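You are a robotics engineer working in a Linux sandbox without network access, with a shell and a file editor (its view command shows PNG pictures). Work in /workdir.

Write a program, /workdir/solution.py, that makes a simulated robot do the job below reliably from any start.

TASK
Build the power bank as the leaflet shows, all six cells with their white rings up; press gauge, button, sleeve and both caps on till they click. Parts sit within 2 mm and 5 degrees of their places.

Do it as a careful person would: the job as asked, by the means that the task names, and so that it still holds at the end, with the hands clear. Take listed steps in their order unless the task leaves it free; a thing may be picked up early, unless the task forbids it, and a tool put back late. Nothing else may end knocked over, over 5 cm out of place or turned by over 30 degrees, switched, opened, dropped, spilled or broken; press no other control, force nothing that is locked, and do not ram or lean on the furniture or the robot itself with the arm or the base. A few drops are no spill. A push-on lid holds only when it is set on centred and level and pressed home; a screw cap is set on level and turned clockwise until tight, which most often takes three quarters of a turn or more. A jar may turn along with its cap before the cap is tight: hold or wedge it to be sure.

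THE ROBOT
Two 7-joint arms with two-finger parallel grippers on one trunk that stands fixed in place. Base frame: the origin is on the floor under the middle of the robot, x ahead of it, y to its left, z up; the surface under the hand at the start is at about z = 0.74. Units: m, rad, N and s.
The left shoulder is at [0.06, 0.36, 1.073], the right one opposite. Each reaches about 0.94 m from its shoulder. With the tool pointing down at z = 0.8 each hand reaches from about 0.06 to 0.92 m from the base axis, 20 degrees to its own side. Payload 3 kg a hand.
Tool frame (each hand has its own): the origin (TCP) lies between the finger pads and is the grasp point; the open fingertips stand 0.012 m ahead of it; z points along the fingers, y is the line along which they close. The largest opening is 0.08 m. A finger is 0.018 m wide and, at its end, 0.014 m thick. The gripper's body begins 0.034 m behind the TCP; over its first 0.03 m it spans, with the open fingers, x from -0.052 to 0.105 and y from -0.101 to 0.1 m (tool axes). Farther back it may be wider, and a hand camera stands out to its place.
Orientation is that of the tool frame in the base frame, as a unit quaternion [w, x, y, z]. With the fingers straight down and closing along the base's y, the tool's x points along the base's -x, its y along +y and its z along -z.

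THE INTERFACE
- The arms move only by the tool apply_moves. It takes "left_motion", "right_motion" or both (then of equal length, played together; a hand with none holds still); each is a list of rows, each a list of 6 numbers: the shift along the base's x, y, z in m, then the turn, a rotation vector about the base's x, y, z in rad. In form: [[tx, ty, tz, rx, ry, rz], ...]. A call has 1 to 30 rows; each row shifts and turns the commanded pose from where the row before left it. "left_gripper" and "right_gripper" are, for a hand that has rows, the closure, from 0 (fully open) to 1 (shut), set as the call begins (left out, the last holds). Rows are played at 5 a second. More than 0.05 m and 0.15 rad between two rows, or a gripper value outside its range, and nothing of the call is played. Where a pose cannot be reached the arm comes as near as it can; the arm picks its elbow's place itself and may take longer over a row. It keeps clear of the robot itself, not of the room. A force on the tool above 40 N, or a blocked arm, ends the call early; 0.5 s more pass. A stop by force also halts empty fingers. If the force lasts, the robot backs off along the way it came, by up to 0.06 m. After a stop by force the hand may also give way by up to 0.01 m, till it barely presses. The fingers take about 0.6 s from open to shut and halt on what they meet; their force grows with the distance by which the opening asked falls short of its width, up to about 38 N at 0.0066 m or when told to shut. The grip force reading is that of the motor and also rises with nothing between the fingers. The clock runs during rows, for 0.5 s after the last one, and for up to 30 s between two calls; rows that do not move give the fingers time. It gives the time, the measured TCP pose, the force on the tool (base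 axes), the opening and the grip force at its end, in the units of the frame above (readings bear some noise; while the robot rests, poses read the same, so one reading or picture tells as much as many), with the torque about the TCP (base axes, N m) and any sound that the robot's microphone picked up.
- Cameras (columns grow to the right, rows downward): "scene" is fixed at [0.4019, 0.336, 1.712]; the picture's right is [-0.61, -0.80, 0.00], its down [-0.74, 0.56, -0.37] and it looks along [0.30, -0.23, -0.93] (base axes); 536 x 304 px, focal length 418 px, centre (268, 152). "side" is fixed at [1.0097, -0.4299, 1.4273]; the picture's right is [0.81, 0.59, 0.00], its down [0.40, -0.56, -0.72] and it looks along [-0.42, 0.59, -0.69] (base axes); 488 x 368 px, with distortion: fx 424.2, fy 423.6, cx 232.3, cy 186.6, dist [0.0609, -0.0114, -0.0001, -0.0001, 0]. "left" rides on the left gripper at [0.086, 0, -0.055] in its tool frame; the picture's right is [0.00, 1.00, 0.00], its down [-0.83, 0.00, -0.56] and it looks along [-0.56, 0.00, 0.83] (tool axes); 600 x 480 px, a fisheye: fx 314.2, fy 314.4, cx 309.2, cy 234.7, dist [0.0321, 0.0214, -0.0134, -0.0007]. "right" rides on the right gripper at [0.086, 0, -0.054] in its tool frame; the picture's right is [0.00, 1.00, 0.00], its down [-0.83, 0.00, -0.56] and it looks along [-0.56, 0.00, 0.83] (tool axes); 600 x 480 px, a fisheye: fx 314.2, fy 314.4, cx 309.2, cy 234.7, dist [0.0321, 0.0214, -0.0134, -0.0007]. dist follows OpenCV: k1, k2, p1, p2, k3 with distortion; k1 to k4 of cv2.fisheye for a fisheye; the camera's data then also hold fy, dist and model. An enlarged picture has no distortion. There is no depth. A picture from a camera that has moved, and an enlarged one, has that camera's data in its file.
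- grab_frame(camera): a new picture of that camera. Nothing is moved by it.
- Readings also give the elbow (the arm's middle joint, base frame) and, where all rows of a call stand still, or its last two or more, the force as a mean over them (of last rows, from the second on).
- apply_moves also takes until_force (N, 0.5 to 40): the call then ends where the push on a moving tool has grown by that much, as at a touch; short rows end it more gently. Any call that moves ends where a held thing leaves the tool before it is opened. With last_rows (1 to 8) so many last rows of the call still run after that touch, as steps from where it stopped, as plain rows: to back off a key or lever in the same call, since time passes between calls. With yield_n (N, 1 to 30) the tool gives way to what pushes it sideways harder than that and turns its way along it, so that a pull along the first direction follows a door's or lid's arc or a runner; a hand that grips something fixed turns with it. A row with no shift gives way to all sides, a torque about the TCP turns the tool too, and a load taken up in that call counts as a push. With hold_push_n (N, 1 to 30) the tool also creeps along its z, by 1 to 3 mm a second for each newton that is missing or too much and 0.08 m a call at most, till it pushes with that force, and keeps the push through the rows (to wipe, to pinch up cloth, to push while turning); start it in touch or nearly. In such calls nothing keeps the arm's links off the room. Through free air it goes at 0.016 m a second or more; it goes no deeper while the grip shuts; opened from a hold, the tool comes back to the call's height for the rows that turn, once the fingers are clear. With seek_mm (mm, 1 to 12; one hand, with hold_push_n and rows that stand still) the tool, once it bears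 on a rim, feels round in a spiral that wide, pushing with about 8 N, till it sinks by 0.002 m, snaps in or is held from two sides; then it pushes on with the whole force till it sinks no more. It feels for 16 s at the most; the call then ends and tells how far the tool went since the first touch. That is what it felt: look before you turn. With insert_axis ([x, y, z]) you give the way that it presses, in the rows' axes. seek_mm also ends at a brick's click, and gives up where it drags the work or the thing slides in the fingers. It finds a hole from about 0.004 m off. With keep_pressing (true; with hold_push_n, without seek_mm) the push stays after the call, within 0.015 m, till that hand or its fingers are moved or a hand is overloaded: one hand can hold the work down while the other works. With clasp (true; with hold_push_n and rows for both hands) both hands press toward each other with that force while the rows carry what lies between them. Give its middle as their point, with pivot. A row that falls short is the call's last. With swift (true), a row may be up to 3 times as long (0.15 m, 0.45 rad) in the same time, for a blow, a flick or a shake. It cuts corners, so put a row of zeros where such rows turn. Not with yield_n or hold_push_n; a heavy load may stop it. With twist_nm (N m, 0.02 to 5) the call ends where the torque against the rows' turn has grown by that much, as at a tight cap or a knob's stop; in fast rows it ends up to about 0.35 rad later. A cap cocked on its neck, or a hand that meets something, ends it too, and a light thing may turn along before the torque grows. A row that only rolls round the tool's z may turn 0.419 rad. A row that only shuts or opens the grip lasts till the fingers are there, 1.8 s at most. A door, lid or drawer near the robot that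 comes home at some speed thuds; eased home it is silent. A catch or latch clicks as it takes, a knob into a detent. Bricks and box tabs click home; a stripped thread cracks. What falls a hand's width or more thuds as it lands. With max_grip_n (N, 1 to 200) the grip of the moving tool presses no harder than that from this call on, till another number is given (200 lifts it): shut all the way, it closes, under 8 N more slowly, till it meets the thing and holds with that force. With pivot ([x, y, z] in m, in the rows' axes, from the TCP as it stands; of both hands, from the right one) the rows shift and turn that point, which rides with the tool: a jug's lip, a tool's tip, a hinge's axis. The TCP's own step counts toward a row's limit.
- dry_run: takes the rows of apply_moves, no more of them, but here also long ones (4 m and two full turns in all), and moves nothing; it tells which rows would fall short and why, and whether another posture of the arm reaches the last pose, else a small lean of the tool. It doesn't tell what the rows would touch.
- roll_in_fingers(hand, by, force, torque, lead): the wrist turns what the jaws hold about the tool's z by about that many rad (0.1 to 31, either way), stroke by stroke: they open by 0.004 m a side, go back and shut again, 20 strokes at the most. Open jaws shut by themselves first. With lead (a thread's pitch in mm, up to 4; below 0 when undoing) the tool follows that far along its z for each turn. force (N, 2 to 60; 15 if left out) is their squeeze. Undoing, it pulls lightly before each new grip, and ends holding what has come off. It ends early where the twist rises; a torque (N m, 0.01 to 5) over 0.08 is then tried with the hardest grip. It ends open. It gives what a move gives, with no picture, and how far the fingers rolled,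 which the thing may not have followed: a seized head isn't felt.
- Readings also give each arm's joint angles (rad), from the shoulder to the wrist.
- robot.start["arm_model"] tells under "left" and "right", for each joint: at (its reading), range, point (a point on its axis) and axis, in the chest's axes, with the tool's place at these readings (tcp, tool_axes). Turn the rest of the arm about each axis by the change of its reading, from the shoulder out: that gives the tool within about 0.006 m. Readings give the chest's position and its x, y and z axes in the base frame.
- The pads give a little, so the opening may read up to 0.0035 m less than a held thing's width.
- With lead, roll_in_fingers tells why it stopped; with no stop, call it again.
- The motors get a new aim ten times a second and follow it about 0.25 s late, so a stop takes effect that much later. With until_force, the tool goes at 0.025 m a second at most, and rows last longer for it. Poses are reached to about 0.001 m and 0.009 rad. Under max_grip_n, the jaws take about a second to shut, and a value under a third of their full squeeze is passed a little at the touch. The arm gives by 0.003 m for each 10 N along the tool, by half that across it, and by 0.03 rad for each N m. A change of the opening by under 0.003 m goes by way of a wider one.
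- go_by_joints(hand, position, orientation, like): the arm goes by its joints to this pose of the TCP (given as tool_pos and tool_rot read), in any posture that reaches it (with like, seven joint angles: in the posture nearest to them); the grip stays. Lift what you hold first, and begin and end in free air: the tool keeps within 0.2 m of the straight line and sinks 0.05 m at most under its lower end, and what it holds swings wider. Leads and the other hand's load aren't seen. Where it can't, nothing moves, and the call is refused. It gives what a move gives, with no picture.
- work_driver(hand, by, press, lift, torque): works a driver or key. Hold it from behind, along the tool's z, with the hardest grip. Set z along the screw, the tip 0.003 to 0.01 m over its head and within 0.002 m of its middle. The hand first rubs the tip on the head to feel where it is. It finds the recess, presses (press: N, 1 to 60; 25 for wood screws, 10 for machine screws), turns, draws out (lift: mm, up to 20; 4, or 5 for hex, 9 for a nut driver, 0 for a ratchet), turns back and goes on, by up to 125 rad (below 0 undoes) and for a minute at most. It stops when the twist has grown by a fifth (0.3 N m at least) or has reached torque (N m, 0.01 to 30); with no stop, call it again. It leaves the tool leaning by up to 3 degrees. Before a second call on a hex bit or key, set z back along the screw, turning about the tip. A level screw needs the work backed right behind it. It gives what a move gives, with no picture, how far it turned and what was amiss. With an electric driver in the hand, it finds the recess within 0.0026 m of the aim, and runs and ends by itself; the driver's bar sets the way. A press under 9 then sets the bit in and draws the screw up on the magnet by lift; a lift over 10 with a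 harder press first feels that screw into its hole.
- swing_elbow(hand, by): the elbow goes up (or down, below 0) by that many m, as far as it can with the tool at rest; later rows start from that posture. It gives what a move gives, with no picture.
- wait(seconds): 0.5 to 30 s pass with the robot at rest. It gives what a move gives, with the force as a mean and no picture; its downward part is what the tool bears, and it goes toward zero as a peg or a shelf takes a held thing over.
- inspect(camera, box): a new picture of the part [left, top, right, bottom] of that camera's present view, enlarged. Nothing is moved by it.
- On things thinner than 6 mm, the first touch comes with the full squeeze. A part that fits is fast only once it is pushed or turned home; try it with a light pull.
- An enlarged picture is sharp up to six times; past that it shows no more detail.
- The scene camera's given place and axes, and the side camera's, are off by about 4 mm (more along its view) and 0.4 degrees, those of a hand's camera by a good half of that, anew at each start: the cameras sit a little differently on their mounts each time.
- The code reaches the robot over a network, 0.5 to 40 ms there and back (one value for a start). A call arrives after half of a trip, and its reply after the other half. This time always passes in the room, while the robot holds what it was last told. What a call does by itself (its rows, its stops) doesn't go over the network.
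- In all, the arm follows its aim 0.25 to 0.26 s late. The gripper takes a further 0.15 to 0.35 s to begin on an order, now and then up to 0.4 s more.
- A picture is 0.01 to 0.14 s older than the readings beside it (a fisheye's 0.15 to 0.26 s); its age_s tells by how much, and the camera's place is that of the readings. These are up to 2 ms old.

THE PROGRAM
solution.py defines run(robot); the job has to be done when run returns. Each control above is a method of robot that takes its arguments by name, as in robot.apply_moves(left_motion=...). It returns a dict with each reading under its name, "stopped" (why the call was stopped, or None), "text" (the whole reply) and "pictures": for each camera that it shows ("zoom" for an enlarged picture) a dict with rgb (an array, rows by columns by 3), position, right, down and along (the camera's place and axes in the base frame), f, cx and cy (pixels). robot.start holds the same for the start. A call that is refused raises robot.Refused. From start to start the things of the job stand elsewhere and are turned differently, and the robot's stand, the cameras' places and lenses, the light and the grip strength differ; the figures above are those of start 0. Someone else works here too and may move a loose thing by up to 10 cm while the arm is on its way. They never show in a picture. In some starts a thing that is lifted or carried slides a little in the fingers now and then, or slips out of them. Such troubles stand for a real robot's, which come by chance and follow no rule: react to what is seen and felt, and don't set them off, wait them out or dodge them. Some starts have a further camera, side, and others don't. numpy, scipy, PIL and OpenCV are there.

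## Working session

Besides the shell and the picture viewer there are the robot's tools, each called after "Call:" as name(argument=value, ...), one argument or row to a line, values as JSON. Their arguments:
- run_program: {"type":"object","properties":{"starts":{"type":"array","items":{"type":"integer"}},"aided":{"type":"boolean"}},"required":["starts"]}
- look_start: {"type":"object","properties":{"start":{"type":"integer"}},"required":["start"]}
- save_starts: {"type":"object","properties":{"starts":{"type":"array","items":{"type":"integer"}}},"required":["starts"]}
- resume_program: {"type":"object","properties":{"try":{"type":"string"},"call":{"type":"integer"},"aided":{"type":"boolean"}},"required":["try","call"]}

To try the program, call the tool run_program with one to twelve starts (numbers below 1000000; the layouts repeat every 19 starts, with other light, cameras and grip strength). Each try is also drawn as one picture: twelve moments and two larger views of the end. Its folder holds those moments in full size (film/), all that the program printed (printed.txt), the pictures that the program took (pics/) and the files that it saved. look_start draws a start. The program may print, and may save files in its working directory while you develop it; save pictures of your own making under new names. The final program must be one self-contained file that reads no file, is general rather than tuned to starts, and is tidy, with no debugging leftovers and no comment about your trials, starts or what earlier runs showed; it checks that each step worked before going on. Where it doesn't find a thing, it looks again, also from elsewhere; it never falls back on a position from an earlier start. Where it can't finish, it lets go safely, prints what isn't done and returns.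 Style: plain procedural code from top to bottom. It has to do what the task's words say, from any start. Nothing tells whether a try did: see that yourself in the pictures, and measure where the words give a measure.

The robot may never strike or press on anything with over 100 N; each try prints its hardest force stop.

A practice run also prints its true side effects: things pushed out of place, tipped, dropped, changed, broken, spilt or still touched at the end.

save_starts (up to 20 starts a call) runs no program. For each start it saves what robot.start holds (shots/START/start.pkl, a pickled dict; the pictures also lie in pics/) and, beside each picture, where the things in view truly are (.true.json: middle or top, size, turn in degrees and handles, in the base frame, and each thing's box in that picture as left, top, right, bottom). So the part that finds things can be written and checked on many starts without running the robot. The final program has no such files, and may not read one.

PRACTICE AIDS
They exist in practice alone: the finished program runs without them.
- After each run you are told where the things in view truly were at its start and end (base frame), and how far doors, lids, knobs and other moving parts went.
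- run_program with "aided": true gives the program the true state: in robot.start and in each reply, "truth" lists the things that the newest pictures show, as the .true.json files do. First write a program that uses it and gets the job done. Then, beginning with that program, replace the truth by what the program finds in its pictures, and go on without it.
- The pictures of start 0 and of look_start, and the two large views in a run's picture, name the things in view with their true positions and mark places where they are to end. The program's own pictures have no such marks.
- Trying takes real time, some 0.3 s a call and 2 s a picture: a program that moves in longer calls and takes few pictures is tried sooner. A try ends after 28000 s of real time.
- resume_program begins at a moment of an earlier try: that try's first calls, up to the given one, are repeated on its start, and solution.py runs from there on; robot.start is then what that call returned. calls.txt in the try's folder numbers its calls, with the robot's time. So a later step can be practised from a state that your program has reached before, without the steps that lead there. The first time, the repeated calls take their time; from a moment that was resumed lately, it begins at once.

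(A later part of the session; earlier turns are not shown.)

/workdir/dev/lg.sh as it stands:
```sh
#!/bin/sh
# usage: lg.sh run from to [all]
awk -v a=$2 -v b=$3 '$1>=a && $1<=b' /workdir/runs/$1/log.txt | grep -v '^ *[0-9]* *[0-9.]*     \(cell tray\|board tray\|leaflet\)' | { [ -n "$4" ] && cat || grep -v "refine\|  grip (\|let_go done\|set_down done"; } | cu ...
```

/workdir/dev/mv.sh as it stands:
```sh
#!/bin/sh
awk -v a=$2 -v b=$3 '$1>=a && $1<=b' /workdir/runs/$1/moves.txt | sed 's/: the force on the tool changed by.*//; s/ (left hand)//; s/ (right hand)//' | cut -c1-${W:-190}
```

```bash
cd /workdir && cat src/p5_find.py
```

```text
# ---------------------------------------------------------------- the heights of what stands on the table

GROUND_LOW, GROUND_SIZE, GROUND_PITCH = np.array([0.36, -0.45]), (500, 860), 1.5 * MM


def ground_cells(points):
    return np.clip(((points[..., :2] - GROUND_LOW) / GROUND_PITCH).astype(int), 0, np.array(GROUND_SIZE) - 1)


def ground(things):
    """A map of the greatest height of these things over each place of the table."""
    heights = np.full(GROUND_SIZE, TABLE_Z, np.float32)
    for thing in things:
        points, reach = cloud(thing), 7 if "tray" in thing["name"] else 18
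        cells = ground_cells(points)
        low, high = cells.min(0), cells.max(0) + 1
        patch = np.zeros(high - low + 4 * reach, np.float32)
        np.maximum.at(patch, tuple((cells - low + 2 * reach).T), points[:, 2].astype(np.float32))
        patch = cv2.morphologyEx(patch, cv2.MORPH_CLOSE, np.ones((2 * reach + 1, 2 * reach + 1)))
        window = heights[low[0]:high[0], low[1]:high[1]]
        np.maximum(window, patch[2 * reach:-2 * reach, 2 * reach:-2 * reach], out=window)
    return heights


def widened(heights, margin):
    size = 2 * round(margin / GROUND_PITCH) + 1
    return cv2.dilate(heights, cv2.getStructuringElement(cv2.MORPH_ELLIPSE, (size, size)))


def heights_at(heights, points):
    cells = ground_cells(points)
    return heights.take(cells[..., 0] * GROUND_SIZE[1] + cells[..., 1])


# ---------------------------------------------------------------- finding the things on the table

FIELD_LOW, FIELD_SIZE, FIELD_PITCH = np.array([0.48, -0.32]), (264, 512), 2 * MM
LEVELS = TABLE_Z + MM * np.arange(1, 90, 4)
EDGE_WAYS = np.arange(6) * np.pi / 6
FLOORS = [0, 5, 13]
SURE = 0.6
ALIKE = [{"cell tray", "board tray"}, {"grey", "foot", "top cap"}]
TWINS = {"top cap": [(0, 0, 180)], "blue": [(0, 0, 180)], "gauge": [(90, 0, 0), (180, 0, 0), (270, 0, 0)]}

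# For each kind of thing: how many there are, how often it looks the same in a turn about its z,
# the heights (mm) over the table at which it is sought, and the turns (degrees about x, about y) in which it may rest.
KINDS = {
    "cell tray": (1, 1, [0], [(0, 0)]),
    "board tray": (1, 1, [0], [(0, 0)]),
    "leaflet": (1, 1, [0], [(59, 0)]),
    "sleeve": (1, 2, [0, 5], [(0, 0), (90, 0), (0, 90)]),
    "cell": (6, 0, [0, 5], [(0, 0), (22, 0), (45, 0), (68, 0), (90, 0), (180, 0)]),
    "red": (1, 2, FLOORS, [(0, 0)]),
    "blue": (1, 1, FLOORS, [(0, 0)]),
    "yellow": (1, 2, FLOORS, [(0, 0)]),
    "green": (1, 2, FLOORS, [(0, 0)]),
    "button": (1, 0, [0, 5], [(0, 0), (90, 0)]),
    "grey": (1, 2, [0, 5], [(0, 0)]),
    "foot": (1, 2, [0, 5], [(0, 0)]),
    "top cap": (1, 1, [0, 5], [(0, 0)]),
    "gauge": (1, 2, [0, 5], [(0, 0), (90, 0), (180, 0), (0, 90)]),
    "dust cap": (1, 2, [0, 5], [(0, 0), (90, 0), (62, 0), (115, 0), (0, 65), (0, 115)]),
}
SQUARELY = {"cell tray": 0, "board tray": 0, "leaflet": -np.pi / 2}


def white_balance(views):
    """The colour cast of a camera, from the bright and least green of what it sees on the table."""
    spots = grid(np.arange(0.58, 0.86, 0.005), np.arange(-0.25, 0.6, 0.005), [TABLE_Z])
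    logs = np.log(np.vstack([sample(view, pixels_of(view, spots))[framed(view, pixels_of(view, spots))] for view in views]))
    logs = logs[logs.mean(1) > np.median(logs.mean(1)) - 0.3]
    pale = logs @ [1, -2, 1]
    logs = logs[pale > np.quantile(pale, 0.8)]
    return np.median(logs - logs.mean(1, keepdims=True), 0)


def flatten(view):
    """The view's colours and edges as seen from above, on the plane of the table, and the corner of that map."""
    camera = camera_of(view)
    rays = np.c_[(grid([0, 1], [0, 1]) * view["rgb"].shape[1::-1] - view["centre"]) / view["f"], np.ones(4)] @ camera[:3, :3].T
    ends = camera[:2, 3] + rays[:, :2] * (camera[2, 3] - TABLE_Z) / np.maximum(-rays[:, 2:], 0.2)
    low = np.maximum(ends.min(0), FIELD_LOW - 0.05)
    size = (np.minimum(ends.max(0), FIELD_LOW + np.array(FIELD_SIZE) * FIELD_PITCH + 0.1) - low) // FIELD_PITCH
    xs, ys = [start + (np.arange(3 * count) - 1) * FIELD_PITCH / 3 for start, count in zip(low, size)]
    pixels = pixels_of(view, grid(xs, ys, [TABLE_Z])).reshape(len(xs), len(ys), 2)
    colours = sample(view, pixels)
    mixed = np.log(colours) @ EDGE_MIX
    dx, dy = cv2.Sobel(mixed, -1, 0, 1) / 4, cv2.Sobel(mixed, -1, 1, 0) / 4
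    cosine, sine = np.sum(dy * dy - dx * dx, -1), -2 * np.sum(dx * dy, -1)
    power = np.hypot(cosine, sine) + 1e-9
    gain = 255 * np.clip(np.sqrt(np.sqrt(power)) / 0.5 - 0.4, 0, 1) / power
    edges = [gain * np.maximum(cosine * float(np.cos(2 * way)) + sine * float(np.sin(2 * way)), 0) for way in EDGE_WAYS]
    shown = framed(view, pixels)
    maps = [*LOOKS.take(colour_codes(view, colours), 1), *[cv2.dilate(edge.astype(np.uint8), np.ones((3, 3))) for edge in edges]]
    return np.dstack([cv2.resize(each * shown, None, fx=1 / 3, fy=1 / 3, interpolation=cv2.INTER_AREA) for each in maps]), low


def paint(mask, things, place):
    """Clears the mask where the things show; of a tray, only its edges. Place gives the cells of points."""
    for thing in things:
        if "tray" in thing["name"]:
            for cell in place(out_of(thing["pose"], thing["shape"]["outline"]))[:, ::-1].round().astype(int).tolist():
                cv2.circle(mask, cell, 2, 0, -1)
        else:
            hull = cv2.convexHull(place(cloud(thing))[:, ::-1].round().astype(np.int32))
            cv2.polylines(cv2.fillConvexPoly(mask, hull, 0), [hull], True, 0, 3)
    return mask


def build_field(views, explained=(), levels=LEVELS):
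    """For each level over the table, each colour and each way of an edge: a map of how much all views show it.

    What the explained things account for is left out.
    """
    flats = []
    for view in views:
        if "flat" not in view:
            view["flat"] = flatten(view)
        (flat, low), eye = view["flat"], camera_of(view)[:3, 3]
        mask = paint(np.ones(flat.shape[:2], np.uint8), explained, lambda points: (
            eye[:2] - low + (points - eye)[:, :2] * (eye[2] - TABLE_Z) / np.maximum(eye[2] - points[:, 2:], 0.02)) / FIELD_PITCH)
        flats.append((flat * mask[..., None], low, eye))
    field = np.zeros((len(LEVELS) + 1, len(COLOURS) + len(EDGE_WAYS), *FIELD_SIZE), np.uint8)
    for maps, level in zip(field, levels):
        total = np.zeros((*FIELD_SIZE, len(maps)), np.uint16)
        for flat, low, eye in flats:
            scale = (eye[2] - level) / (eye[2] - TABLE_Z)
            corner = (eye[:2] + (low - eye[:2]) * scale - FIELD_LOW) / FIELD_PITCH
            first = np.clip(corner, 0, FIELD_SIZE).astype(int)
            last = np.clip(corner + np.array(flat.shape[:2]) * scale, first, FIELD_SIZE).astype(int)
            if (last > first).all():
                warp = np.c_[scale * np.eye(2), (corner - first)[::-1]]
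                total[first[0]:last[0], first[1]:last[1]] += cv2.warpAffine(flat, warp, tuple((last - first)[::-1].tolist()))
        maps[:] = np.moveaxis(total * (15 / np.maximum(total[..., :1], 500).astype(np.float32)) + 0.5, 2, 0)
    return field


def some(points, count):
    return points[RANDOM.permutation(len(points))[:count]]


def pattern(thing):
    """What a resting thing shows from above.

    These are its edge points across and along, each with its way, then its faces with their colours, and a ring round it.
    """
    shape, frame, eye = thing["shape"], thing["pose"], np.array([0.001, 0.001, 50.0])
    marks = edge_marks_from(thing, eye)
    marks = marks[first_met(thing, eye, out_of(frame, marks[:, 0] + 2.5 * shape["pitch"] * marks[:, 2])) == 0]
    ways = marks[:, 1] @ frame[:3, :3].T
    edges = np.c_[out_of(frame, marks[:, 0]), np.arctan2(ways[:, 1], ways[:, 0])][norm(ways[:, :2]) > 0.45]
    across = np.abs(np.sin(edges[:, 3])) < 0.7
    faces = np.c_[out_of(frame, shape["skin"]), shape["colours"]][shape["normals"] @ frame[2, :3] > -0.3]
    covers = first_met(thing, eye, faces[:, :3] + MM * UP)
    shown = (covers == 0) | (covers == faces[:, 3]) | (norm(shape["half"]) < shape["height"] / 4)
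    faces = faces[shown & (faces[:, 3] != COLOURS.index("metal"))]
    ring = faces[:, :3] + (4 * MM + shape["radius"] / 10) * unit(RANDOM.normal(size=(len(faces), 3)) * [1, 1, 0])
    ring = ring[first_met(thing, eye, ring, 1.1) == 0]
    return [some(points[points[:, 2] < LEVELS[-1] - 5 * MM], 33) for points in (edges[across], edges[~across], faces, ring)]


def field_sum(field, points, channels, weight):
    """For each place of the field, the weighted mean of the channels at these points round it, in 12000ths."""
    count = FIELD_SIZE[0] * FIELD_SIZE[1]
    x, y = np.round(points[:, :2] / FIELD_PITCH).astype(int).T
    starts = ((np.abs(points[:, 2:3] - LEVELS).argmin(1) * field.shape[1] + channels) * FIELD_SIZE[0] + x) * FIELD_SIZE[1] + y
    scores = np.zeros(count, np.int16)
    for group in np.array_split(starts, len(starts) // 17 + 1):
        total = np.zeros(count, np.uint8)
        for start in group:
            total += field.ravel()[start:start + count]
        scores += total * np.int16(round(800 * weight / max(len(points), 1)))
    return scores.reshape(FIELD_SIZE)


def pattern_scores(field, name, across, along, faces, ring):
    """The score of a pattern at each place of the field."""
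    sides = []
    for edges in (across, along):
        ways = np.round(edges[:, 3] / EDGE_WAYS[1]).astype(int)
        sides.append(field_sum(field, edges, len(COLOURS) + ways % 6, 1.0)
                     + field_sum(field, edges[::3], len(COLOURS) + (ways[::3] + 3) % 6, -0.5))
    scores = np.minimum(*sides) // 4 * 3 + np.maximum(*sides) // 4
    own, table = int(np.median(faces[:, 3])), COLOURS.index("table")
    if name in SQUARELY:
        return scores + field_sum(field, faces, table, -0.5) + field_sum(field, ring, table, 0.5)
    if own > table:
        return scores + field_sum(field, faces, faces[:, 3].astype(int), 1.0) + field_sum(field, ring, own, -0.5)
    scores += field_sum(field, faces, faces[:, 3].astype(int), 0.4)
    return scores if COLOURS[own] == "white" else scores + field_sum(field, ring, own, -0.15)


def resting(name, rotation, floor):
    """A thing with this rotation on a floor of that height, its middle over the origin."""
    thing = new_thing(name, pose(rotation=rotation))
    thing["pose"][:3, 3] = np.r_[-middle(thing)[:2], floor - cloud(thing)[:, 2].min()]
    return thing


def guesses(field, name, rest, floors):
    """Poses in which the field shows a thing of this kind that rests that way, the likeliest first."""
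    count, symmetry = KINDS[name][:2]
    thing = resting(name, turn(np.radians([*rest, 0])), TABLE_Z)
    patterns, found = pattern(thing), []
    span = 2 * np.pi / (max(symmetry, 1) if rest[0] % 180 == rest[1] == 0 else 1)
    steps = 1 if symmetry == 0 and rest[0] % 180 == 0 else int(span * norm(cloud(thing)[:, :2]).max() / (3.5 * MM)) + 1
    yaws = SQUARELY[name] + np.radians(np.arange(-12, 13)) if name in SQUARELY else np.arange(steps) * span / steps
    for sector in np.array_split(yaws, 1 if name in SQUARELY else min(len(yaws), round(span / 1.6))):
        frames = [pose([0, 0, floor * MM], yawed(yaw)) for yaw in sector for floor in floors]
        scores = []
        for frame in frames:
            across, along, faces, ring = [np.c_[out_of(frame, points[:, :3]), points[:, 3:]] for points in patterns]
            twist = [0, 0, 0, np.arctan2(frame[1, 0], frame[0, 0])]
            scores.append(pattern_scores(field, name, across + twist, along + twist, faces, ring))
        best = np.max(scores, 0)
        for _ in range(count + 5):
            cell = np.unravel_index(best.argmax(), FIELD_SIZE)
            frame = frames[np.argmax([each[cell] for each in scores])] @ thing["pose"]
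            found.append((best[cell] / 12000, shifted(frame, [*(FIELD_LOW + np.array(cell) * FIELD_PITCH), 0])))
            cv2.circle(best, (int(cell[1]), int(cell[0])), int(thing["shape"]["half"].min() / FIELD_PITCH) + 2, 0, -1)
    found.sort(key=lambda each: -each[0])
    return found


def clashes(thing, things):
    """Whether one of the things, of much the same colour, already takes this one's place."""
    for each in things:
        if each["name"] == thing["name"] or any({each["name"], thing["name"]} <= group for group in ALIKE):
            for inner, outer in ((thing, each), (each, thing)):
                box = outer["shape"]["corners"][-1] - outer["shape"]["middle"]
                if (np.abs(into(outer["pose"], middle(inner)) - outer["shape"]["middle"]) < box + 7 * MM).all():
                    return True
    return False


def views_of(thing, views):
    return [view for view in views if framed(view, pixels_of(view, cloud(thing)[::9])).mean() > 0.05]


def turned_over(thing, angles):
    """The thing's pose after a turn (degrees) about its own middle."""
    centre = pose(thing["shape"]["middle"])
    return thing["pose"] @ centre @ pose(rotation=turn(np.radians(angles))) @ inverse(centre)


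def choose_pose(thing, frames, views, radii, things):
    """Of the thing's pose and these others, takes the one whose edges the views confirm best."""
    twins = [dict(thing, pose=frame) for frame in [thing["pose"], *frames]]
    scores = np.array([refine([twin], views, radii, without(things, thing), tries=20) for twin in twins])
    evidence = (scores - 0.6 * scores.max()) * [twin["marks"] * (1 + 0.03 * twin["pose"][2, 2]) for twin in twins]
    thing["pose"] = twins[np.argmax(evidence)]["pose"]


def find_ring(cell, views, things):
    """Turns a cell's pose so that its top is the end where a ring stands out round the middle."""
    angles = np.arange(16) * np.pi / 8
    circles = np.vstack([np.c_[np.cos(angles), np.sin(angles), 0 * angles] * radius * MM for radius in (5.4, 1.8)])
    contrasts = cell.setdefault("contrasts", [[], []])
    for end, way in enumerate((-1, 1)):
        points, outward = out_of(cell["pose"], circles + end * cell["shape"]["height"] * UP), way * cell["pose"][:3, 2]
        for view in views:
            if unit(camera_of(view)[:3, 3] - points[0]) @ outward > 0.35 \
                    and in_sight(view, points + MM * outward, without(things, cell)).all():
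                light = np.log(sample(view, pixels_of(view, points))[:, 1])
                contrasts[end].append(np.median(light[:16]) - np.median(light[16:]))
    bottom, top = [np.ptp([0, *each]) if each else 0.2 for each in contrasts]
    if bottom > top and (bottom > 0.2 or len(contrasts[1]) > 1):
        cell["pose"] = turned_over(cell, (180, 0, 0))
        contrasts.reverse()


def tell_sides(thing, views, radii, things):
    """Settles which way round a thing lies that looks much the same both ways."""
    if thing["name"] == "cell":
        find_ring(thing, views, things)
    elif thing["name"] in TWINS:
        choose_pose(thing, [turned_over(thing, angles) for angles in TWINS[thing["name"]]], views, radii, things)


def laid_flat(thing, things):
    """The thing as it would lie on the table or a tray, or None if it is far from that."""
    frame, centre = thing["pose"], middle(thing)
    axis = np.argmax(np.abs(frame[2, :3]))
    normal = frame[:3, axis] * np.sign(frame[2, axis])
    if KINDS[thing["name"]][1] == 0 and axis != 2:
        normal = unit(UP - frame[:3, 2] * frame[2, 2])
    rotation = turn(swing(normal, UP))
    flat = dict(thing, pose=pose(centre - rotation @ centre, rotation) @ frame)
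    floors = heights_at(ground([each for each in things if "tray" in each["name"]]), cloud(flat) * 0.75 + centre / 4)
    drop = cloud(flat)[:, 2].min() - np.quantile(floors, 0.8)
    if normal[2] < 0.9 or abs(drop) > 8 * MM:
        return None
    return dict(flat, pose=shifted(flat["pose"], -drop * UP))


def locate(thing, views, radii, things, slack=LOOSE):
    """Fits a thing to the views: as lying flat, unless they speak clearly against that."""
    score = refine([thing], views, radii, things, slack)
    flat = laid_flat(thing, things)
    flat_score = refine([flat], views, radii, without(things, thing), LEVEL) if flat else 0.0
    thing["flat"] = flat_score > 0.88 * score
    if thing["flat"]:
        thing["pose"], score = flat["pose"], flat_score
    return score


def best_apart(tried, things, count):
    """The best of the tried things that clash neither with each other nor with the things."""
    chosen = []
    for thing in sorted(tried, key=lambda each: -each["score"]):
        if len(chosen) < count and not clashes(thing, things + chosen):
            chosen.append(thing)
    return chosen


def find_kind(field, views, name, count, things):
    tried, sure = [], []
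    STATE.setdefault("tried", {})[name] = tried
    slack = LEVEL if name in SQUARELY else LOOSE
    for rest in KINDS[name][3]:
        found = [(likeness, new_thing(name, frame)) for likeness, frame in guesses(field, name, rest, KINDS[name][2])]
        for likeness, thing in [each for each in found if not clashes(each[1], things + sure)][:count + 3]:
            if clashes(thing, sure):
                continue
            seen = views_of(thing, views)
            edges = refine([thing], seen, (7, 5, 3.5, 3), things + sure, slack, every=2 - (name in SQUARELY))
            doubts = sum(kind == name and norm(place - middle(thing)) < 0.01 for kind, place in STATE["mistakes"])
            thing["score"] = edges * likeness * 0.6 ** doubts
            thing["detail"] = (likeness, edges)
            tried.append(thing)
            sure = best_apart([each for each in tried if each["score"] > SURE], things, count)
            if len(sure) == count:
                return sure
    return best_apart(tried, things, count)


def find_things(views, field, known):
    """All the things that the views show, beside those that are known."""
    things = list(known)
    for name, (count, *_) in KINDS.items():
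        count -= sum(thing["name"] == name for thing in known)
        if count <= 0:
            continue
        if name in ("top cap", "gauge", "dust cap"):
            field = build_field(views, things, LEVELS[:9])
        for thing in find_kind(field, views, name, count, things):
            if name not in SQUARELY:
                locate(thing, views_of(thing, views), (5, 3, 2.5), things)
                tell_sides(thing, views_of(thing, views), (4, 3), things)
            if name in SQUARELY or thing["score"] > (0.25 if name in ("button", "cell") else 0.1):
                things.append(thing)
    return things


def find_stack(views, field):
    """Finds what has been built, near its last place or else wherever its top part shows."""
    stack, tried = STATE["stack"], []
    top = [thing for thing in stack if thing["name"] not in ("cell", "gauge", "button", "dust cap")][-1]
    height = (top["pose"][2, 3] - stack[0]["pose"][2, 3]) / MM
    for frame in [top["pose"]] + [each[1] for each in guesses(field, top["name"], (0, 0), [height, height + 5])[:4]]:
        for twist in (0, np.pi):
            change = frame @ pose(rotation=yawed(twist)) @ inverse(top["pose"])
            group = [dict(thing, pose=change @ thing["pose"]) for thing in stack]
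            tried.append((refine(group, views_of(group[0], views), (7, 5, 3.5, 3), slack=LEVEL, every=2), group))
        if tried[0][0] > 0.4:
            break
    scores = [score + 0.05 * (number == 0) for number, (score, _) in enumerate(tried)]
    for thing, found in zip(stack, tried[np.argmax(scores)][1]):
        thing["pose"] = found["pose"]


def photograph_table(hand, columns):
    """Pictures of the table in front of this arm from three sides, from other places at each survey."""
    views, offset = [], 0.025 * np.sin(STATE["surveys"] * np.array([2.0, 1.3, 0.0]))
    for (x, y), yaw, order in (((0.76, 0.1), -1.4, 1), ((0.6, 0.0), 0.0, -1), ((0.75, -0.1), 1.25, 1)):
        for column in columns[::order]:
            rotation = yawed(yaw) @ DOWN
            frame = pose([x, column + y, 1.055] + offset - rotation @ STATE["mount"][hand][:3, 3], rotation)
            while not arm_shape(hand, frame)[2] and frame[0, 3] > 0.5:
                frame = shifted(frame, [-0.01, 0, 0])
            move(hand, [[frame]])
            views += [shoot(hand, grid(row + np.array([-0.125, 0, 0.125]), column + np.array([-0.13, 0, 0.13]), [TABLE_Z]))
                      for row in (0.635, 0.865)]
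    move(hand, [[HOME[hand]]])
    if hand not in STATE["white"]:
        STATE["white"][hand] = white_balance(views)
    return views


def survey():
    views = photograph_table("right", [-0.16]) + photograph_table("left", [0.08, 0.32, 0.56])
    field = build_field(views)
    if STATE["stack"]:
        find_stack(views, field)
    STATE.update(things=find_things(views, field, STATE["stack"]), unsure=False, surveys=STATE["surveys"] + 1)
```

```bash
cd /workdir && for s in 17 11; do echo "=== $s"; grep -n "TROUBLE\|>>\|##\|STEP" runs/020_start$s/log.txt | grep -v "in place" | cut -c1-170 | head -50; done
```

```text
=== 17
24:  50   51.2 ==== STEP 0 foot real 273
33:  58   96.9   TROUBLE in take the fingers missed the foot
35:  58   96.9 >> Trouble with the foot: the fingers missed the foot.
58: 105  151.3 ==== STEP 0 foot real 482
69: 120  207.0   TROUBLE in take the fingers missed the foot
71: 120  207.0 >> Trouble with the foot: the fingers missed the foot.
94: 164  257.4 ==== STEP 0 foot real 763
103: 174  305.3   TROUBLE in take the fingers missed the foot
105: 174  305.3 >> Trouble with the foot: the fingers missed the foot.
128: 221  360.7 ==== STEP 0 foot real 940
139: 233  413.7   TROUBLE in take the fingers missed the foot
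141: 233  413.7 >> Trouble with the foot: the fingers missed the foot.
164: 282  470.9 ==== STEP 0 foot real 1132
173: 286  510.9   TROUBLE in take the foot has moved
175: 286  510.9 >> Trouble with the foot: the foot has moved.
198: 335  567.9 ==== STEP 0 foot real 1299
217: 356  632.9 ==== STEP 1 green real 1370
259: 403  716.5 ==== STEP 2 grey real 1507
300: 447  796.2 ==== STEP 3 cell real 1668
327: 470  838.3 ==== STEP 4 cell real 1764
354: 492  874.1 ==== STEP 5 cell real 1849
381: 513  909.8 ==== STEP 6 cell real 1937
408: 541  950.4 ==== STEP 7 cell real 2044
435: 568  992.2 ==== STEP 8 cell real 2162
449: 581 1013.4     TROUBLE in aim the power bank is not where it was
451: 581 1013.4   TROUBLE in insert the power bank is not where it was
453: 581 1013.4 >> Trouble with the cell: the power bank is not where it was.
481: 639 1084.9 ==== STEP 8 cell real 2376
495: 653 1136.4     TROUBLE in aim the power bank is not where it was
497: 653 1136.4   TROUBLE in insert the power bank is not where it was
499: 653 1136.4 >> Trouble with the cell: the power bank is not where it was.
527: 711 1209.1 ==== STEP 8 cell real 2709
541: 725 1260.6     TROUBLE in aim the power bank is not where it was
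543: 725 1260.6   TROUBLE in insert the power bank is not where it was
545: 725 1260.6 >> Trouble with the cell: the power bank is not where it was.
573: 778 1328.7 ==== STEP 8 cell real 3045
587: 790 1378.6     TROUBLE in aim the power bank is not where it was
589: 790 1378.6   TROUBLE in insert the power bank is not where it was
591: 790 1378.6 >> Trouble with the cell: the power bank is not where it was.
619: 847 1449.5 ==== STEP 8 cell real 3261
633: 861 1501.1     TROUBLE in aim the power bank is not where it was
635: 861 1501.1   TROUBLE in insert the power bank is not where it was
637: 861 1501.1 >> Trouble with the cell: the power bank is not where it was.
665: 915 1572.6 ==== STEP 8 cell real 3525
679: 928 1623.3     TROUBLE in aim the power bank is not where it was
681: 928 1623.3   TROUBLE in insert the power bank is not where it was
683: 928 1623.3 >> Trouble with the cell: the power bank is not where it was.
691: 939 1649.2 >> Not done: cell, red, yellow, blue, gauge, button, sleeve, top cap, dust cap.
=== 11
24:  51   53.1 ==== STEP 0 foot real 279
43:  72  118.6 ==== STEP 1 green real 364
67:  98  176.7     TROUBLE in aim the green is not between the fingers
69:  98  176.7   TROUBLE in insert the green is not between the fingers
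71:  98  176.7 >> Trouble with the green: the green is not between the fingers.
94: 146  232.6 ==== STEP 1 green real 658
120: 181  306.0 ==== STEP 2 grey real 768
149: 205  345.1 ==== STEP 3 cell real 834
176: 228  382.1 ==== STEP 4 cell real 897
203: 250  415.8 ==== STEP 5 cell real 957
230: 274  456.4 ==== STEP 6 cell real 1033
257: 295  490.2 ==== STEP 7 cell real 1096
284: 324  533.4 ==== STEP 8 cell real 1192
311: 347  573.2 ==== STEP 9 red real 1279
338: 370  609.8 ==== STEP 10 yellow real 1356
339: 370  609.8   TROUBLE in next_transfer there is no way to take the yellow
340: 370  609.8 >> Trouble with the yellow: there is no way to take the yellow.
363: 418  669.5 ==== STEP 10 yellow real 1503
364: 418  669.5   TROUBLE in next_transfer there is no way to take the yellow
365: 418  669.5 >> Trouble with the yellow: there is no way to take the yellow.
388: 460  744.1 ==== STEP 10 yellow real 1666
389: 460  744.1   TROUBLE in next_transfer there is no way to take the yellow
390: 460  744.1 >> Trouble with the yellow: there is no way to take the yellow.
413: 508  825.5 ==== STEP 10 yellow real 1852
414: 508  825.5   TROUBLE in next_transfer there is no way to take the yellow
415: 508  825.5 >> Trouble with the yellow: there is no way to take the yellow.
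438: 553  903.1 ==== STEP 10 yellow real 2036
439: 553  903.1   TROUBLE in next_transfer there is no way to take the yellow
440: 553  903.1 >> Trouble with the yellow: there is no way to take the yellow.
463: 600  983.3 ==== STEP 10 yellow real 2212
464: 600  983.3   TROUBLE in next_transfer there is no way to take the yellow
465: 600  983.3 >> Trouble with the yellow: there is no way to take the yellow.
468: 600  983.3 >> Not done: yellow, blue, gauge, button, sleeve, top cap, dust cap.
```

```bash
cd /workdir && for s in 18 1; do echo "=== $s"; grep "TROUBLE\|>>\|##\|STEP" runs/020_start$s/log.txt | grep -v "in place" | cut -c1-150 | head -70; done
```

```text
=== 18
  50   51.5 ==== STEP 0 foot real 282
  70  117.1 ==== STEP 1 green real 367
 175  247.7 ==== STEP 2 grey real 613
 199  284.4 ==== STEP 3 cell real 712
 221  321.4 ==== STEP 4 cell real 784
 244  357.4 ==== STEP 5 cell real 849
 266  392.1 ==== STEP 6 cell real 909
 289  428.9 ==== STEP 7 cell real 977
 314  465.8 ==== STEP 8 cell real 1044
 335  499.5 ==== STEP 9 red real 1110
 357  533.7 ==== STEP 10 yellow real 1188
 385  573.4 ==== STEP 11 blue real 1259
 409  609.5 ==== STEP 12 gauge real 1343
 425  635.7     ## heard: snap
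 430  640.9 ==== STEP 13 button real 1410
 468  712.4     ## heard: snap
 474  719.4 ==== STEP 14 sleeve real 1570
 516  815.5     ## heard: snap
 522  822.7 ==== STEP 15 top cap real 1786
 537  851.1     TROUBLE in aim the top cap has slid in the fingers
 537  851.1   TROUBLE in insert the top cap has slid in the fingers
 537  851.1 >> Trouble with the top cap: the top cap has slid in the fingers.
 546  872.6 ==== STEP 15 top cap real 1875
 569  917.5     ## heard: snap
 574  922.4 ==== STEP 16 dust cap real 2036
 696 1191.1   TROUBLE in take the left arm was stopped: stopped in row 6 (left hand): the force on the tool changed by as much as was asked; the comma
 696 1191.1 >> Trouble with the dust cap: the left arm was stopped: stopped in row 6 (left hand): the force on the tool changed by as much as was aske
 743 1246.6 ==== STEP 16 dust cap real 2747
 750 1296.0   TROUBLE in take the left arm was stopped: stopped in row 6 (left hand): the force on the tool changed by as much as was asked; the comma
 750 1296.0 >> Trouble with the dust cap: the left arm was stopped: stopped in row 6 (left hand): the force on the tool changed by as much as was aske
 800 1354.5 ==== STEP 16 dust cap real 3021
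 948 1688.3 >> Trouble with the dust cap: the dust cap doesn't come nearer to its place.
 993 1740.8 ==== STEP 16 dust cap real 3709
1136 2063.7 >> Trouble with the dust cap: the dust cap doesn't come nearer to its place.
1182 2116.8 ==== STEP 16 dust cap real 4219
1325 2441.5 >> Trouble with the dust cap: the dust cap doesn't come nearer to its place.
1373 2497.2 ==== STEP 16 dust cap real 4754
1418 2630.8   TROUBLE in take the fingers missed the dust cap
1418 2630.8 >> Trouble with the dust cap: the fingers missed the dust cap.
1420 2638.8 >> Not done: dust cap.
=== 1
  47   48.0 ==== STEP 0 foot real 273
  57   99.7   TROUBLE in take the fingers missed the foot
  57   99.7 >> Trouble with the foot: the fingers missed the foot.
 100  148.7 ==== STEP 0 foot real 478
 110  196.2   TROUBLE in take the fingers missed the foot
 110  196.2 >> Trouble with the foot: the fingers missed the foot.
 153  244.2 ==== STEP 0 foot real 739
 171  306.8 ==== STEP 1 green real 810
 214  377.6 ==== STEP 2 grey real 917
 234  414.0 ==== STEP 3 cell real 983
 255  453.9 ==== STEP 4 cell real 1053
 277  489.3 ==== STEP 5 cell real 1121
 298  524.2 ==== STEP 6 cell real 1179
 310  542.9     TROUBLE in aim the cell has slid in the fingers
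 310  542.9   TROUBLE in insert the cell has slid in the fingers
 310  542.9 >> Trouble with the cell: the cell has slid in the fingers.
 320  563.9 ==== STEP 6 cell real 1234
 341  597.7 ==== STEP 7 cell real 1305
 361  632.1 ==== STEP 8 cell real 1374
 384  675.8   TROUBLE in set_down the cell is not between the fingers
 384  675.8 >> Trouble with the cell: the cell is not between the fingers.
 426  725.7 ==== STEP 8 cell real 1560
 562 1033.1 >> Trouble with the cell: the cell doesn't come nearer to its place.
 603 1081.5 ==== STEP 8 cell real 2278
 652 1214.2   TROUBLE in set_down something is in the way of the cell
 652 1214.2 >> Trouble with the cell: something is in the way of the cell.
 702 1278.4 ==== STEP 8 cell real 2767
 841 1582.1 >> Trouble with the cell: the cell doesn't come nearer to its place.
 883 1631.0 ==== STEP 8 cell real 3500
 925 1731.1 ==== STEP 9 red real 3661
 964 1802.3 ==== STEP 10 yellow real 3784
 986 1834.7 ==== STEP 11 blue real 3839
1009 1871.3 ==== STEP 12 gauge real 3910
1044 1949.3     ## heard: snap
1049 1954.6 ==== STEP 13 button real 4029
1068 1994.7     ## heard: snap
1073 2000.2 ==== STEP 14 sleeve real 4117
1103 2069.0     ## heard: thud
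1103 2069.0     TROUBLE in aim the sleeve is not between the fingers
1103 2069.0   TROUBLE in insert the sleeve is not between the fingers
1103 2069.0 >> Trouble with the sleeve: the sleeve is not between the fingers.
1124 2100.3   TROUBLE in survey the left arm fell short
1124 2100.3 >> Trouble with the sleeve: the left arm fell short.
1147 2130.3   TROUBLE in survey the left arm fell short
1147 2130.3 >> Trouble with the sleeve: the left arm fell short.
1170 2160.6   TROUBLE in survey the left arm fell short
1170 2160.6 >> Trouble with the sleeve: the left arm fell short.
1191 2188.9   TROUBLE in survey the left arm fell short
1191 2188.9 >> Trouble with the sleeve: the left arm fell short.
1214 2218.4   TROUBLE in survey the left arm fell short
1214 2218.4 >> Trouble with the sleeve: the left arm fell short.
1218 2224.3 >> Not done: sleeve, top cap, dust cap.
```

```bash
cd /workdir && echo "--- 17"; dev/lg.sh 020_start17 50 58 all | tail -12; dev/mv.sh 020_start17 51 58;  dev/lg.sh 020_start17 568 581 all; dev/mv.sh 020_start17 562 582; echo "--- 11"; dev/lg.sh 020_start11 72 98 all; dev/mv.sh 020_start11 76 98
```

```text
--- 17
  50   51.2 ==== STEP 0 foot real 273
  50   51.2 PLAN foot : foot left stage cost 3.3 from (730.89 241.94 740.00) yaw 88.80 tilt 0.00 to (705.75 14.25 744.99) yaw 60.00 tilt 0.00 w 69 m 0.003 tool (730.71 233.46 757.02) yaw -91
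  52   86.1   refine foot [52] NEAR s=0.74 n=417 (730.38 240.64 739.91) yaw 88.88 tilt 0.22
  52   86.1   refine foot [52] LEVEL s=0.77 n=420 (730.39 240.61 740.00) yaw 88.89 tilt 0.00
  52   86.1 EXAMINE foot (730.39 240.61 740.00) yaw 88.89 tilt 0.00 err [-0.6 -0.4 -0. ] yaw -0.1 T0 flat  0.3s
  52   86.1 PLAN foot : foot left stage cost 3.4 from (730.39 240.61 740.00) yaw 88.89 tilt 0.00 to (705.75 14.25 744.99) yaw 60.00 tilt 0.00 w 69 m 0.003 tool (730.18 229.71 757.64) yaw -91
  54   90.7   refine foot [52, 54] NEAR s=0.55 n=800 (730.30 240.77 739.48) yaw 88.80 tilt 0.04
  54   90.7   refine foot [52, 54] LEVEL s=0.46 n=800 (730.31 240.71 739.99) yaw 88.90 tilt 0.00
  54   90.7   refine foot [54] STEADY s=0.63 n=379 (730.01 240.83 739.51) yaw 88.75 tilt 0.03
  58   96.9   TROUBLE in take the fingers missed the foot
  58   96.9 TAKE foot (730.01 240.83 739.51) yaw 88.75 tilt 0.03 err [ 0.  -0.2 -0.5] yaw 0.7 T0   0.4s
  58   96.9 >> Trouble with the foot: the fingers missed the foot.
  51   86.1 l move<travel<go_over<examine 22 (729.50 147.70 844.20) yaw -91.24 tilt 22.43 F [ 0.6  0.2 -0.1] gap 75.1/0 
  53   90.7 l move<travel<take 9 (729.00 227.60 770.70) yaw -91.24 tilt 22.43 F [-0.3  0.6  1.1] gap 75.1/0 
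  55   93.0 l move<take 7 (731.20 231.10 757.60) yaw -91.24 tilt 22.43 F [-0.4  0.   0.4] gap 75.1/0 
  56   93.9 l settle<take 2 (730.00 229.90 757.40) yaw -91.24 tilt 22.43 F [-0.3 -0.5  0.1] gap 75.1/0 
  57   95.6 l take 5 (730.00 229.90 757.50) yaw -91.24 tilt 22.43 F [ 0.1  0.2 -0.5] gap 72.1/28 
  58   96.9 l take 4 (730.00 229.90 757.50) yaw -91.24 tilt 22.43 F [ 0.1 -0.3 -0.1] gap 75.1/0 
 568  992.2     refine foot+green+grey+cell+cell+cell [566, 568]  s=0.46 n=1779 (704.50 15.76 745.16) yaw -0.23 tilt 0.14
 568  992.2     refine cell [566, 568] STEADY s=0.48 n=330 (693.94 -5.08 751.94) yaw -135.30 tilt 0.11
 568  992.2     refine cell [566, 568] ASKEW s=0.48 n=326 (693.99 -5.07 752.25) yaw -135.31 tilt 0.07
 568  992.2   SITS_RIGHT cell (693.94 -5.08 751.94) yaw -135.30 tilt 0.11 err [-0.   1.   0.4] yaw 77.7 T0 flat True 0.9s
 568  992.2 INSERT cell (693.94 -5.08 751.94) yaw -135.30 tilt 0.11 err [-0.   1.   0.4] yaw 77.7 T0 flat  2.3s
 568  992.2 >> The cell is in place.
 568  992.2 ==== STEP 8 cell real 2162
 568  992.2 PLAN cell : cell left seat cost -0.2 from (771.75 304.01 742.12) yaw 18.30 tilt 0.15 to (694.24 36.95 751.83) yaw 134.69 tilt 0.11 w 18 m 0.006 tool (766.70 305.04 803.10) yaw -1
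 570  996.6   refine cell [570] NEAR s=0.95 n=182 (772.93 303.51 740.15) yaw 19.01 tilt 0.10
 570  996.6   refine cell [570] LEVEL s=0.95 n=182 (772.88 303.49 740.00) yaw 19.50 tilt 0.01
 570  996.6 EXAMINE cell (772.88 303.49 740.00) yaw 19.50 tilt 0.01 err [ 0.9 -0.5  0.4] yaw 17.5 T0 flat  0.2s
 570  996.6 PLAN cell : cell left seat cost -0.2 from (772.88 303.49 740.00) yaw 19.50 tilt 0.01 to (694.24 36.95 751.83) yaw 134.69 tilt 0.11 w 18 m 0.006 tool (767.96 304.39 801.00) yaw -1
 572  999.1   refine cell [570, 572] NEAR s=0.86 n=361 (772.86 303.56 739.54) yaw 19.50 tilt 0.12
 572  999.1   refine cell [570, 572] LEVEL s=0.81 n=361 (772.81 303.56 739.98) yaw 19.49 tilt 0.01
 572  999.1   refine cell [572] STEADY s=0.82 n=178 (772.51 303.67 739.95) yaw 19.48 tilt 0.01
 578 1007.9 TAKE cell (773.41 302.56 752.55) yaw 169.44 tilt 0.22 err [ 0.4 -0.3  0. ] yaw -12.6 T0 flat  0.3s
 580 1013.4       refine cell [580] IN_GRIP s=0.47 n=132 (743.59 -23.19 816.81) yaw 134.79 tilt 0.54
 580 1013.4       refine cell [580] SLID s=0.47 n=132 (743.57 -23.17 816.85) yaw 134.77 tilt 0.55
 580 1013.4     grip (-4.40 -0.06 60.96) yaw -180.00 tilt 0.13
 581 1013.4     refine foot+green+grey+cell+cell+cell [581] LEVEL s=0.19 n=1227 (704.70 14.45 745.16) yaw 0.07 tilt 0.14
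 581 1013.4     TROUBLE in aim the power bank is not where it was
 581 1013.4   AIM cell (743.59 -23.19 816.81) yaw 134.79 tilt 0.54 err [-0.4  0.1  0.3] yaw -12.2 T0 flat  0.7s
 581 1013.4   TROUBLE in insert the power bank is not where it was
 581 1013.4 INSERT cell (743.59 -23.19 816.81) yaw 134.79 tilt 0.54 err [-0.4  0.1  0.3] yaw -12.2 T0 flat  0.8s
 581 1013.4 >> Trouble with the cell: the power bank is not where it was.
 562  982.0 l feel_in<insert 3 (690.20 -8.40 824.50) yaw 45.80 tilt 0.65 F [-1.2  0.4 -1.2] gap 17.4/27 
 563  986.5 l lower<feel_in<insert 20 (690.60 -8.30 812.40) yaw 45.80 tilt 0.65 F [ 0.2 -0.4  0.2] gap 17.4/28 stopped in row 20
 564  988.4 l let_go<insert 5 (690.60 -8.30 812.40) yaw 45.80 tilt 0.65 F [ 0.5  0.1 -0.5] gap 24.5/0 
 565  989.9 l move<let_go<insert 5 (690.70 -8.60 839.40) yaw 45.80 tilt 0.65 F [ 0.3 -0.6 -1.3] gap 24.5/0 
 567  992.2 l move<travel<go_over<sits_right 8 (731.70 32.70 899.90) yaw 45.80 tilt 0.65 F [-0.3 -0.3  0.3] gap 24.5/0 
 569  996.6 l move<travel<go_over<examine 14 (822.10 291.60 889.40) yaw -11.36 tilt 0.34 F [-0.2 -0.3  0. ] gap 30.8/0 
 571  999.1 l move<travel<take 8 (766.80 304.80 826.80) yaw -10.33 tilt 0.11 F [-0.8  0.9  0.6] gap 30.8/0 
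 573 1001.7 l move<take 9 (767.30 303.90 802.50) yaw -10.33 tilt 0.11 F [ 0.1  0.1 -0.1] gap 30.8/0 
 574 1002.6 l settle<take 2 (767.20 305.00 801.60) yaw -10.33 tilt 0.11 F [ 0.2 -0.7 -0.3] gap 30.8/0 
 575 1003.5 l settle<take 2 (767.20 305.20 800.30) yaw -10.78 tilt 0.11 F [0.4 0.6 0.5] gap 30.8/0 
 576 1004.5 l settle<take 2 (768.20 304.70 801.20) yaw -10.55 tilt 0.26 F [ 0.1  0.7 -0.4] gap 30.8/0 
 577 1006.4 l take 5 (768.20 304.70 801.20) yaw -10.55 tilt 0.26 F [0.5 0.4 0.5] gap 17.4/28 
 578 1007.9 l move<take 5 (769.10 303.60 813.80) yaw -10.55 tilt 0.26 F [ 0.   0.2 -0.3] gap 17.4/28 
 579 1013.4 l move<travel<go_over<aim 24 (740.70 -19.40 877.50) yaw -45.18 tilt 0.46 F [-0.3  0.  -0.2] gap 17.4/28 
 582 1015.7 l move<free_hand<clear_hands 5 (741.70 -20.30 891.80) yaw -45.18 tilt 0.46 F [-0.6 -0.1 -0.4] gap 17.4/28 
--- 11
  72  118.6   refine foot [72] NEAR s=0.54 n=414 (605.39 118.33 739.45) yaw 90.06 tilt 1.58
  72  118.6   refine foot [72] LEVEL s=0.58 n=390 (605.26 117.02 740.00) yaw 90.08 tilt 0.00
  72  118.6 EXAMINE foot (605.26 117.02 740.00) yaw 90.08 tilt 0.00 err [0.3 2.  0. ] yaw 0.1 T0 flat  0.4s
  72  118.6 >> The foot is in place.
  72  118.6 ==== STEP 1 green real 364
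  72  118.6 PLAN green : cell left stage cost 0.3 from (679.14 245.65 745.01) yaw -29.22 tilt 0.01 to (606.75 -108.75 744.98) yaw -30.00 tilt 0.00 w 18 m 0.006 tool (679.14 245.65 805.01) ya
  75  128.3   refine cell [75] NEAR s=0.93 n=182 (679.34 245.32 744.85) yaw -29.19 tilt 0.16
  75  128.3   refine cell [75] LEVEL s=0.92 n=182 (679.18 245.30 745.00) yaw -34.46 tilt 0.02
  75  128.3 EXAMINE cell (679.18 245.30 745.00) yaw -34.46 tilt 0.02 err [ 1.2 -0.7  0.5] yaw 69.5 T0 flat  0.2s
  75  128.3 PLAN green : cell left stage cost 0.3 from (679.18 245.30 745.00) yaw -34.46 tilt 0.02 to (606.75 -108.75 744.98) yaw -30.00 tilt 0.00 w 18 m 0.006 tool (679.17 245.29 791.00) ya
  77  136.0   refine cell [75, 77] NEAR s=0.76 n=361 (678.81 245.69 745.42) yaw -34.46 tilt 0.32
  77  136.0   refine cell [75, 77] LEVEL s=0.70 n=361 (679.18 245.44 745.02) yaw -34.58 tilt 0.01
  77  136.0   refine cell [77] STEADY s=0.83 n=178 (679.37 245.66 745.04) yaw -34.57 tilt 0.05
  82  144.3 TAKE cell (678.97 245.49 757.24) yaw -4.36 tilt 0.22 err [ 1.   0.4 -0.3] yaw -80.4 T0 flat  0.3s
  84  149.2     refine cell [84] IN_GRIP s=0.41 n=118 (604.80 -108.82 765.26) yaw -29.93 tilt 0.81
  84  149.2     refine cell [84] SLID s=0.41 n=118 (604.19 -108.47 765.44) yaw -29.94 tilt 0.55
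  84  149.2   grip (-0.50 -0.14 46.06) yaw 0.00 tilt 1.13
  88  157.0   let_go done 
  88  157.0 set_down done 
  88  157.0 PLAN green : green left seat cost 1.0 from (783.13 269.33 756.00) yaw 89.17 tilt 2.38 to (605.26 117.02 743.00) yaw -89.92 tilt 0.00 w 65 m 0.006 tool (783.22 268.85 767.69) yaw 
  91  163.1   refine green [91] NEAR s=0.93 n=311 (782.97 269.75 753.14) yaw 89.10 tilt 0.67
  91  163.1   refine green [91] LEVEL s=0.83 n=311 (782.95 269.58 754.00) yaw 89.10 tilt 0.01
  91  163.1 EXAMINE green (782.95 269.58 754.00) yaw 89.10 tilt 0.01 err [-1.1  0.6 -0.1] yaw 0.1 T0 flat  0.3s
  91  163.1 PLAN green : green left seat cost 1.0 from (782.95 269.58 754.00) yaw 89.10 tilt 0.01 to (605.26 117.02 743.00) yaw -89.92 tilt 0.00 w 65 m 0.006 tool (782.95 269.58 765.70) yaw 
  93  165.9   refine green [91, 93] NEAR s=0.73 n=622 (782.91 269.60 754.07) yaw 89.15 tilt 0.27
  93  165.9   refine green [91, 93] LEVEL s=0.73 n=622 (782.90 269.63 754.02) yaw 89.08 tilt 0.01
  93  165.9   refine green [93] STEADY s=0.78 n=312 (782.87 269.77 753.98) yaw 89.09 tilt 0.04
  97  172.6 TAKE green (782.40 270.36 766.28) yaw 89.35 tilt 0.02 err [0.4 1.4 0.2] yaw 0.4 T0 flat  0.4s
  98  176.7     TROUBLE in aim the green is not between the fingers
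  98  176.7   AIM green (675.12 149.59 825.98) yaw -18.19 tilt 0.14 err [-3.9 -5.4 85.9] yaw -6.2 T0 flat  0.2s
  98  176.7   TROUBLE in insert the green is not between the fingers
  98  176.7 INSERT green (675.12 149.59 825.98) yaw -18.19 tilt 0.14 err [-3.9 -5.4 85.9] yaw -6.2 T0 flat  0.2s
  98  176.7 >> Trouble with the green: the green is not between the fingers.
  76  136.0 l move<travel<take 8 (677.80 244.50 831.50) yaw -4.81 tilt 0.36 F [ 0.  -0.9  1. ] gap 30.8/0 
  78  139.2 l move<take 12 (677.70 246.10 792.10) yaw -4.81 tilt 0.36 F [0.3 0.  0. ] gap 30.8/0 
  79  140.1 l settle<take 2 (678.60 246.50 791.10) yaw -4.36 tilt 0.26 F [ 0.6 -0.1 -0.2] gap 30.8/0 
  80  141.0 l settle<take 2 (679.50 245.30 791.30) yaw -4.36 tilt 0.41 F [ 0.5 -0.1 -0.2] gap 30.8/0 
  81  142.8 l take 5 (679.50 245.40 791.40) yaw -4.36 tilt 0.41 F [-0.5 -0.3 -0.4] gap 17.5/32 
  82  144.3 l move<take 5 (679.10 245.30 803.60) yaw -4.36 tilt 0.41 F [-0.1  1.2 -1.2] gap 17.5/31 
  83  149.2 l move<travel<set_down 21 (604.50 -108.20 811.10) yaw -29.91 tilt 0.36 F [-0.2  0.  -1. ] gap 17.5/32 
  85  151.7 l move<set_down 9 (606.70 -107.40 793.90) yaw -29.91 tilt 0.83 F [-1.2 -0.3 -0.3] gap 17.5/32 
  86  153.1 l lower<set_down 11 (606.10 -108.30 791.50) yaw -29.91 tilt 0.83 F [-0.5  0.5  0. ] gap 17.5/32 stopped in row 4
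  87  155.0 l let_go<set_down 5 (606.80 -108.90 791.60) yaw -29.91 tilt 0.83 F [-0.5  0.4  0.1] gap 30.3/0 
  88  157.0 l move<let_go<set_down 7 (606.30 -109.70 833.40) yaw -29.91 tilt 0.83 F [ 0.  -0.2 -0.8] gap 30.3/0 
  89  158.4 l move<travel<go_over<examine 3 (606.20 -109.60 837.40) yaw -29.91 tilt 0.92 F [ 0.   0.8 -0.1] gap 30.3/0 
  90  163.1 l move<travel<go_over<examine 21 (782.50 312.80 883.50) yaw 88.87 tilt 2.36 F [ 0.6  0.2 -0.1] gap 76.9/0 
  92  165.9 l move<travel<take 9 (784.60 270.40 778.20) yaw 88.87 tilt 0.00 F [ 0.4  0.4 -0.7] gap 76.9/0 
  94  168.2 l move<take 7 (784.80 270.10 766.90) yaw 88.87 tilt 0.00 F [-0.3  0.1 -1.1] gap 76.9/0 
  95  169.1 l settle<take 2 (783.50 269.40 765.50) yaw 89.35 tilt 0.00 F [0.  1.2 0.3] gap 76.9/0 
  96  171.0 l take 5 (783.50 269.40 765.40) yaw 89.35 tilt 0.00 F [-0.2  0.3 -0.1] gap 63.7/32 
  97  172.6 l move<take 5 (782.40 270.00 777.70) yaw 89.35 tilt 0.00 F [-0.2 -0.6 -0.4] gap 63.7/32 
  98  176.7 l move<travel<go_over<aim 27 (674.80 149.70 837.40) yaw -18.19 tilt 0.11 F [-1.1 -0.6  0.1] gap 0.3/21 stopped in row 18: the held thing left the tool; the commanded pose is now 
```

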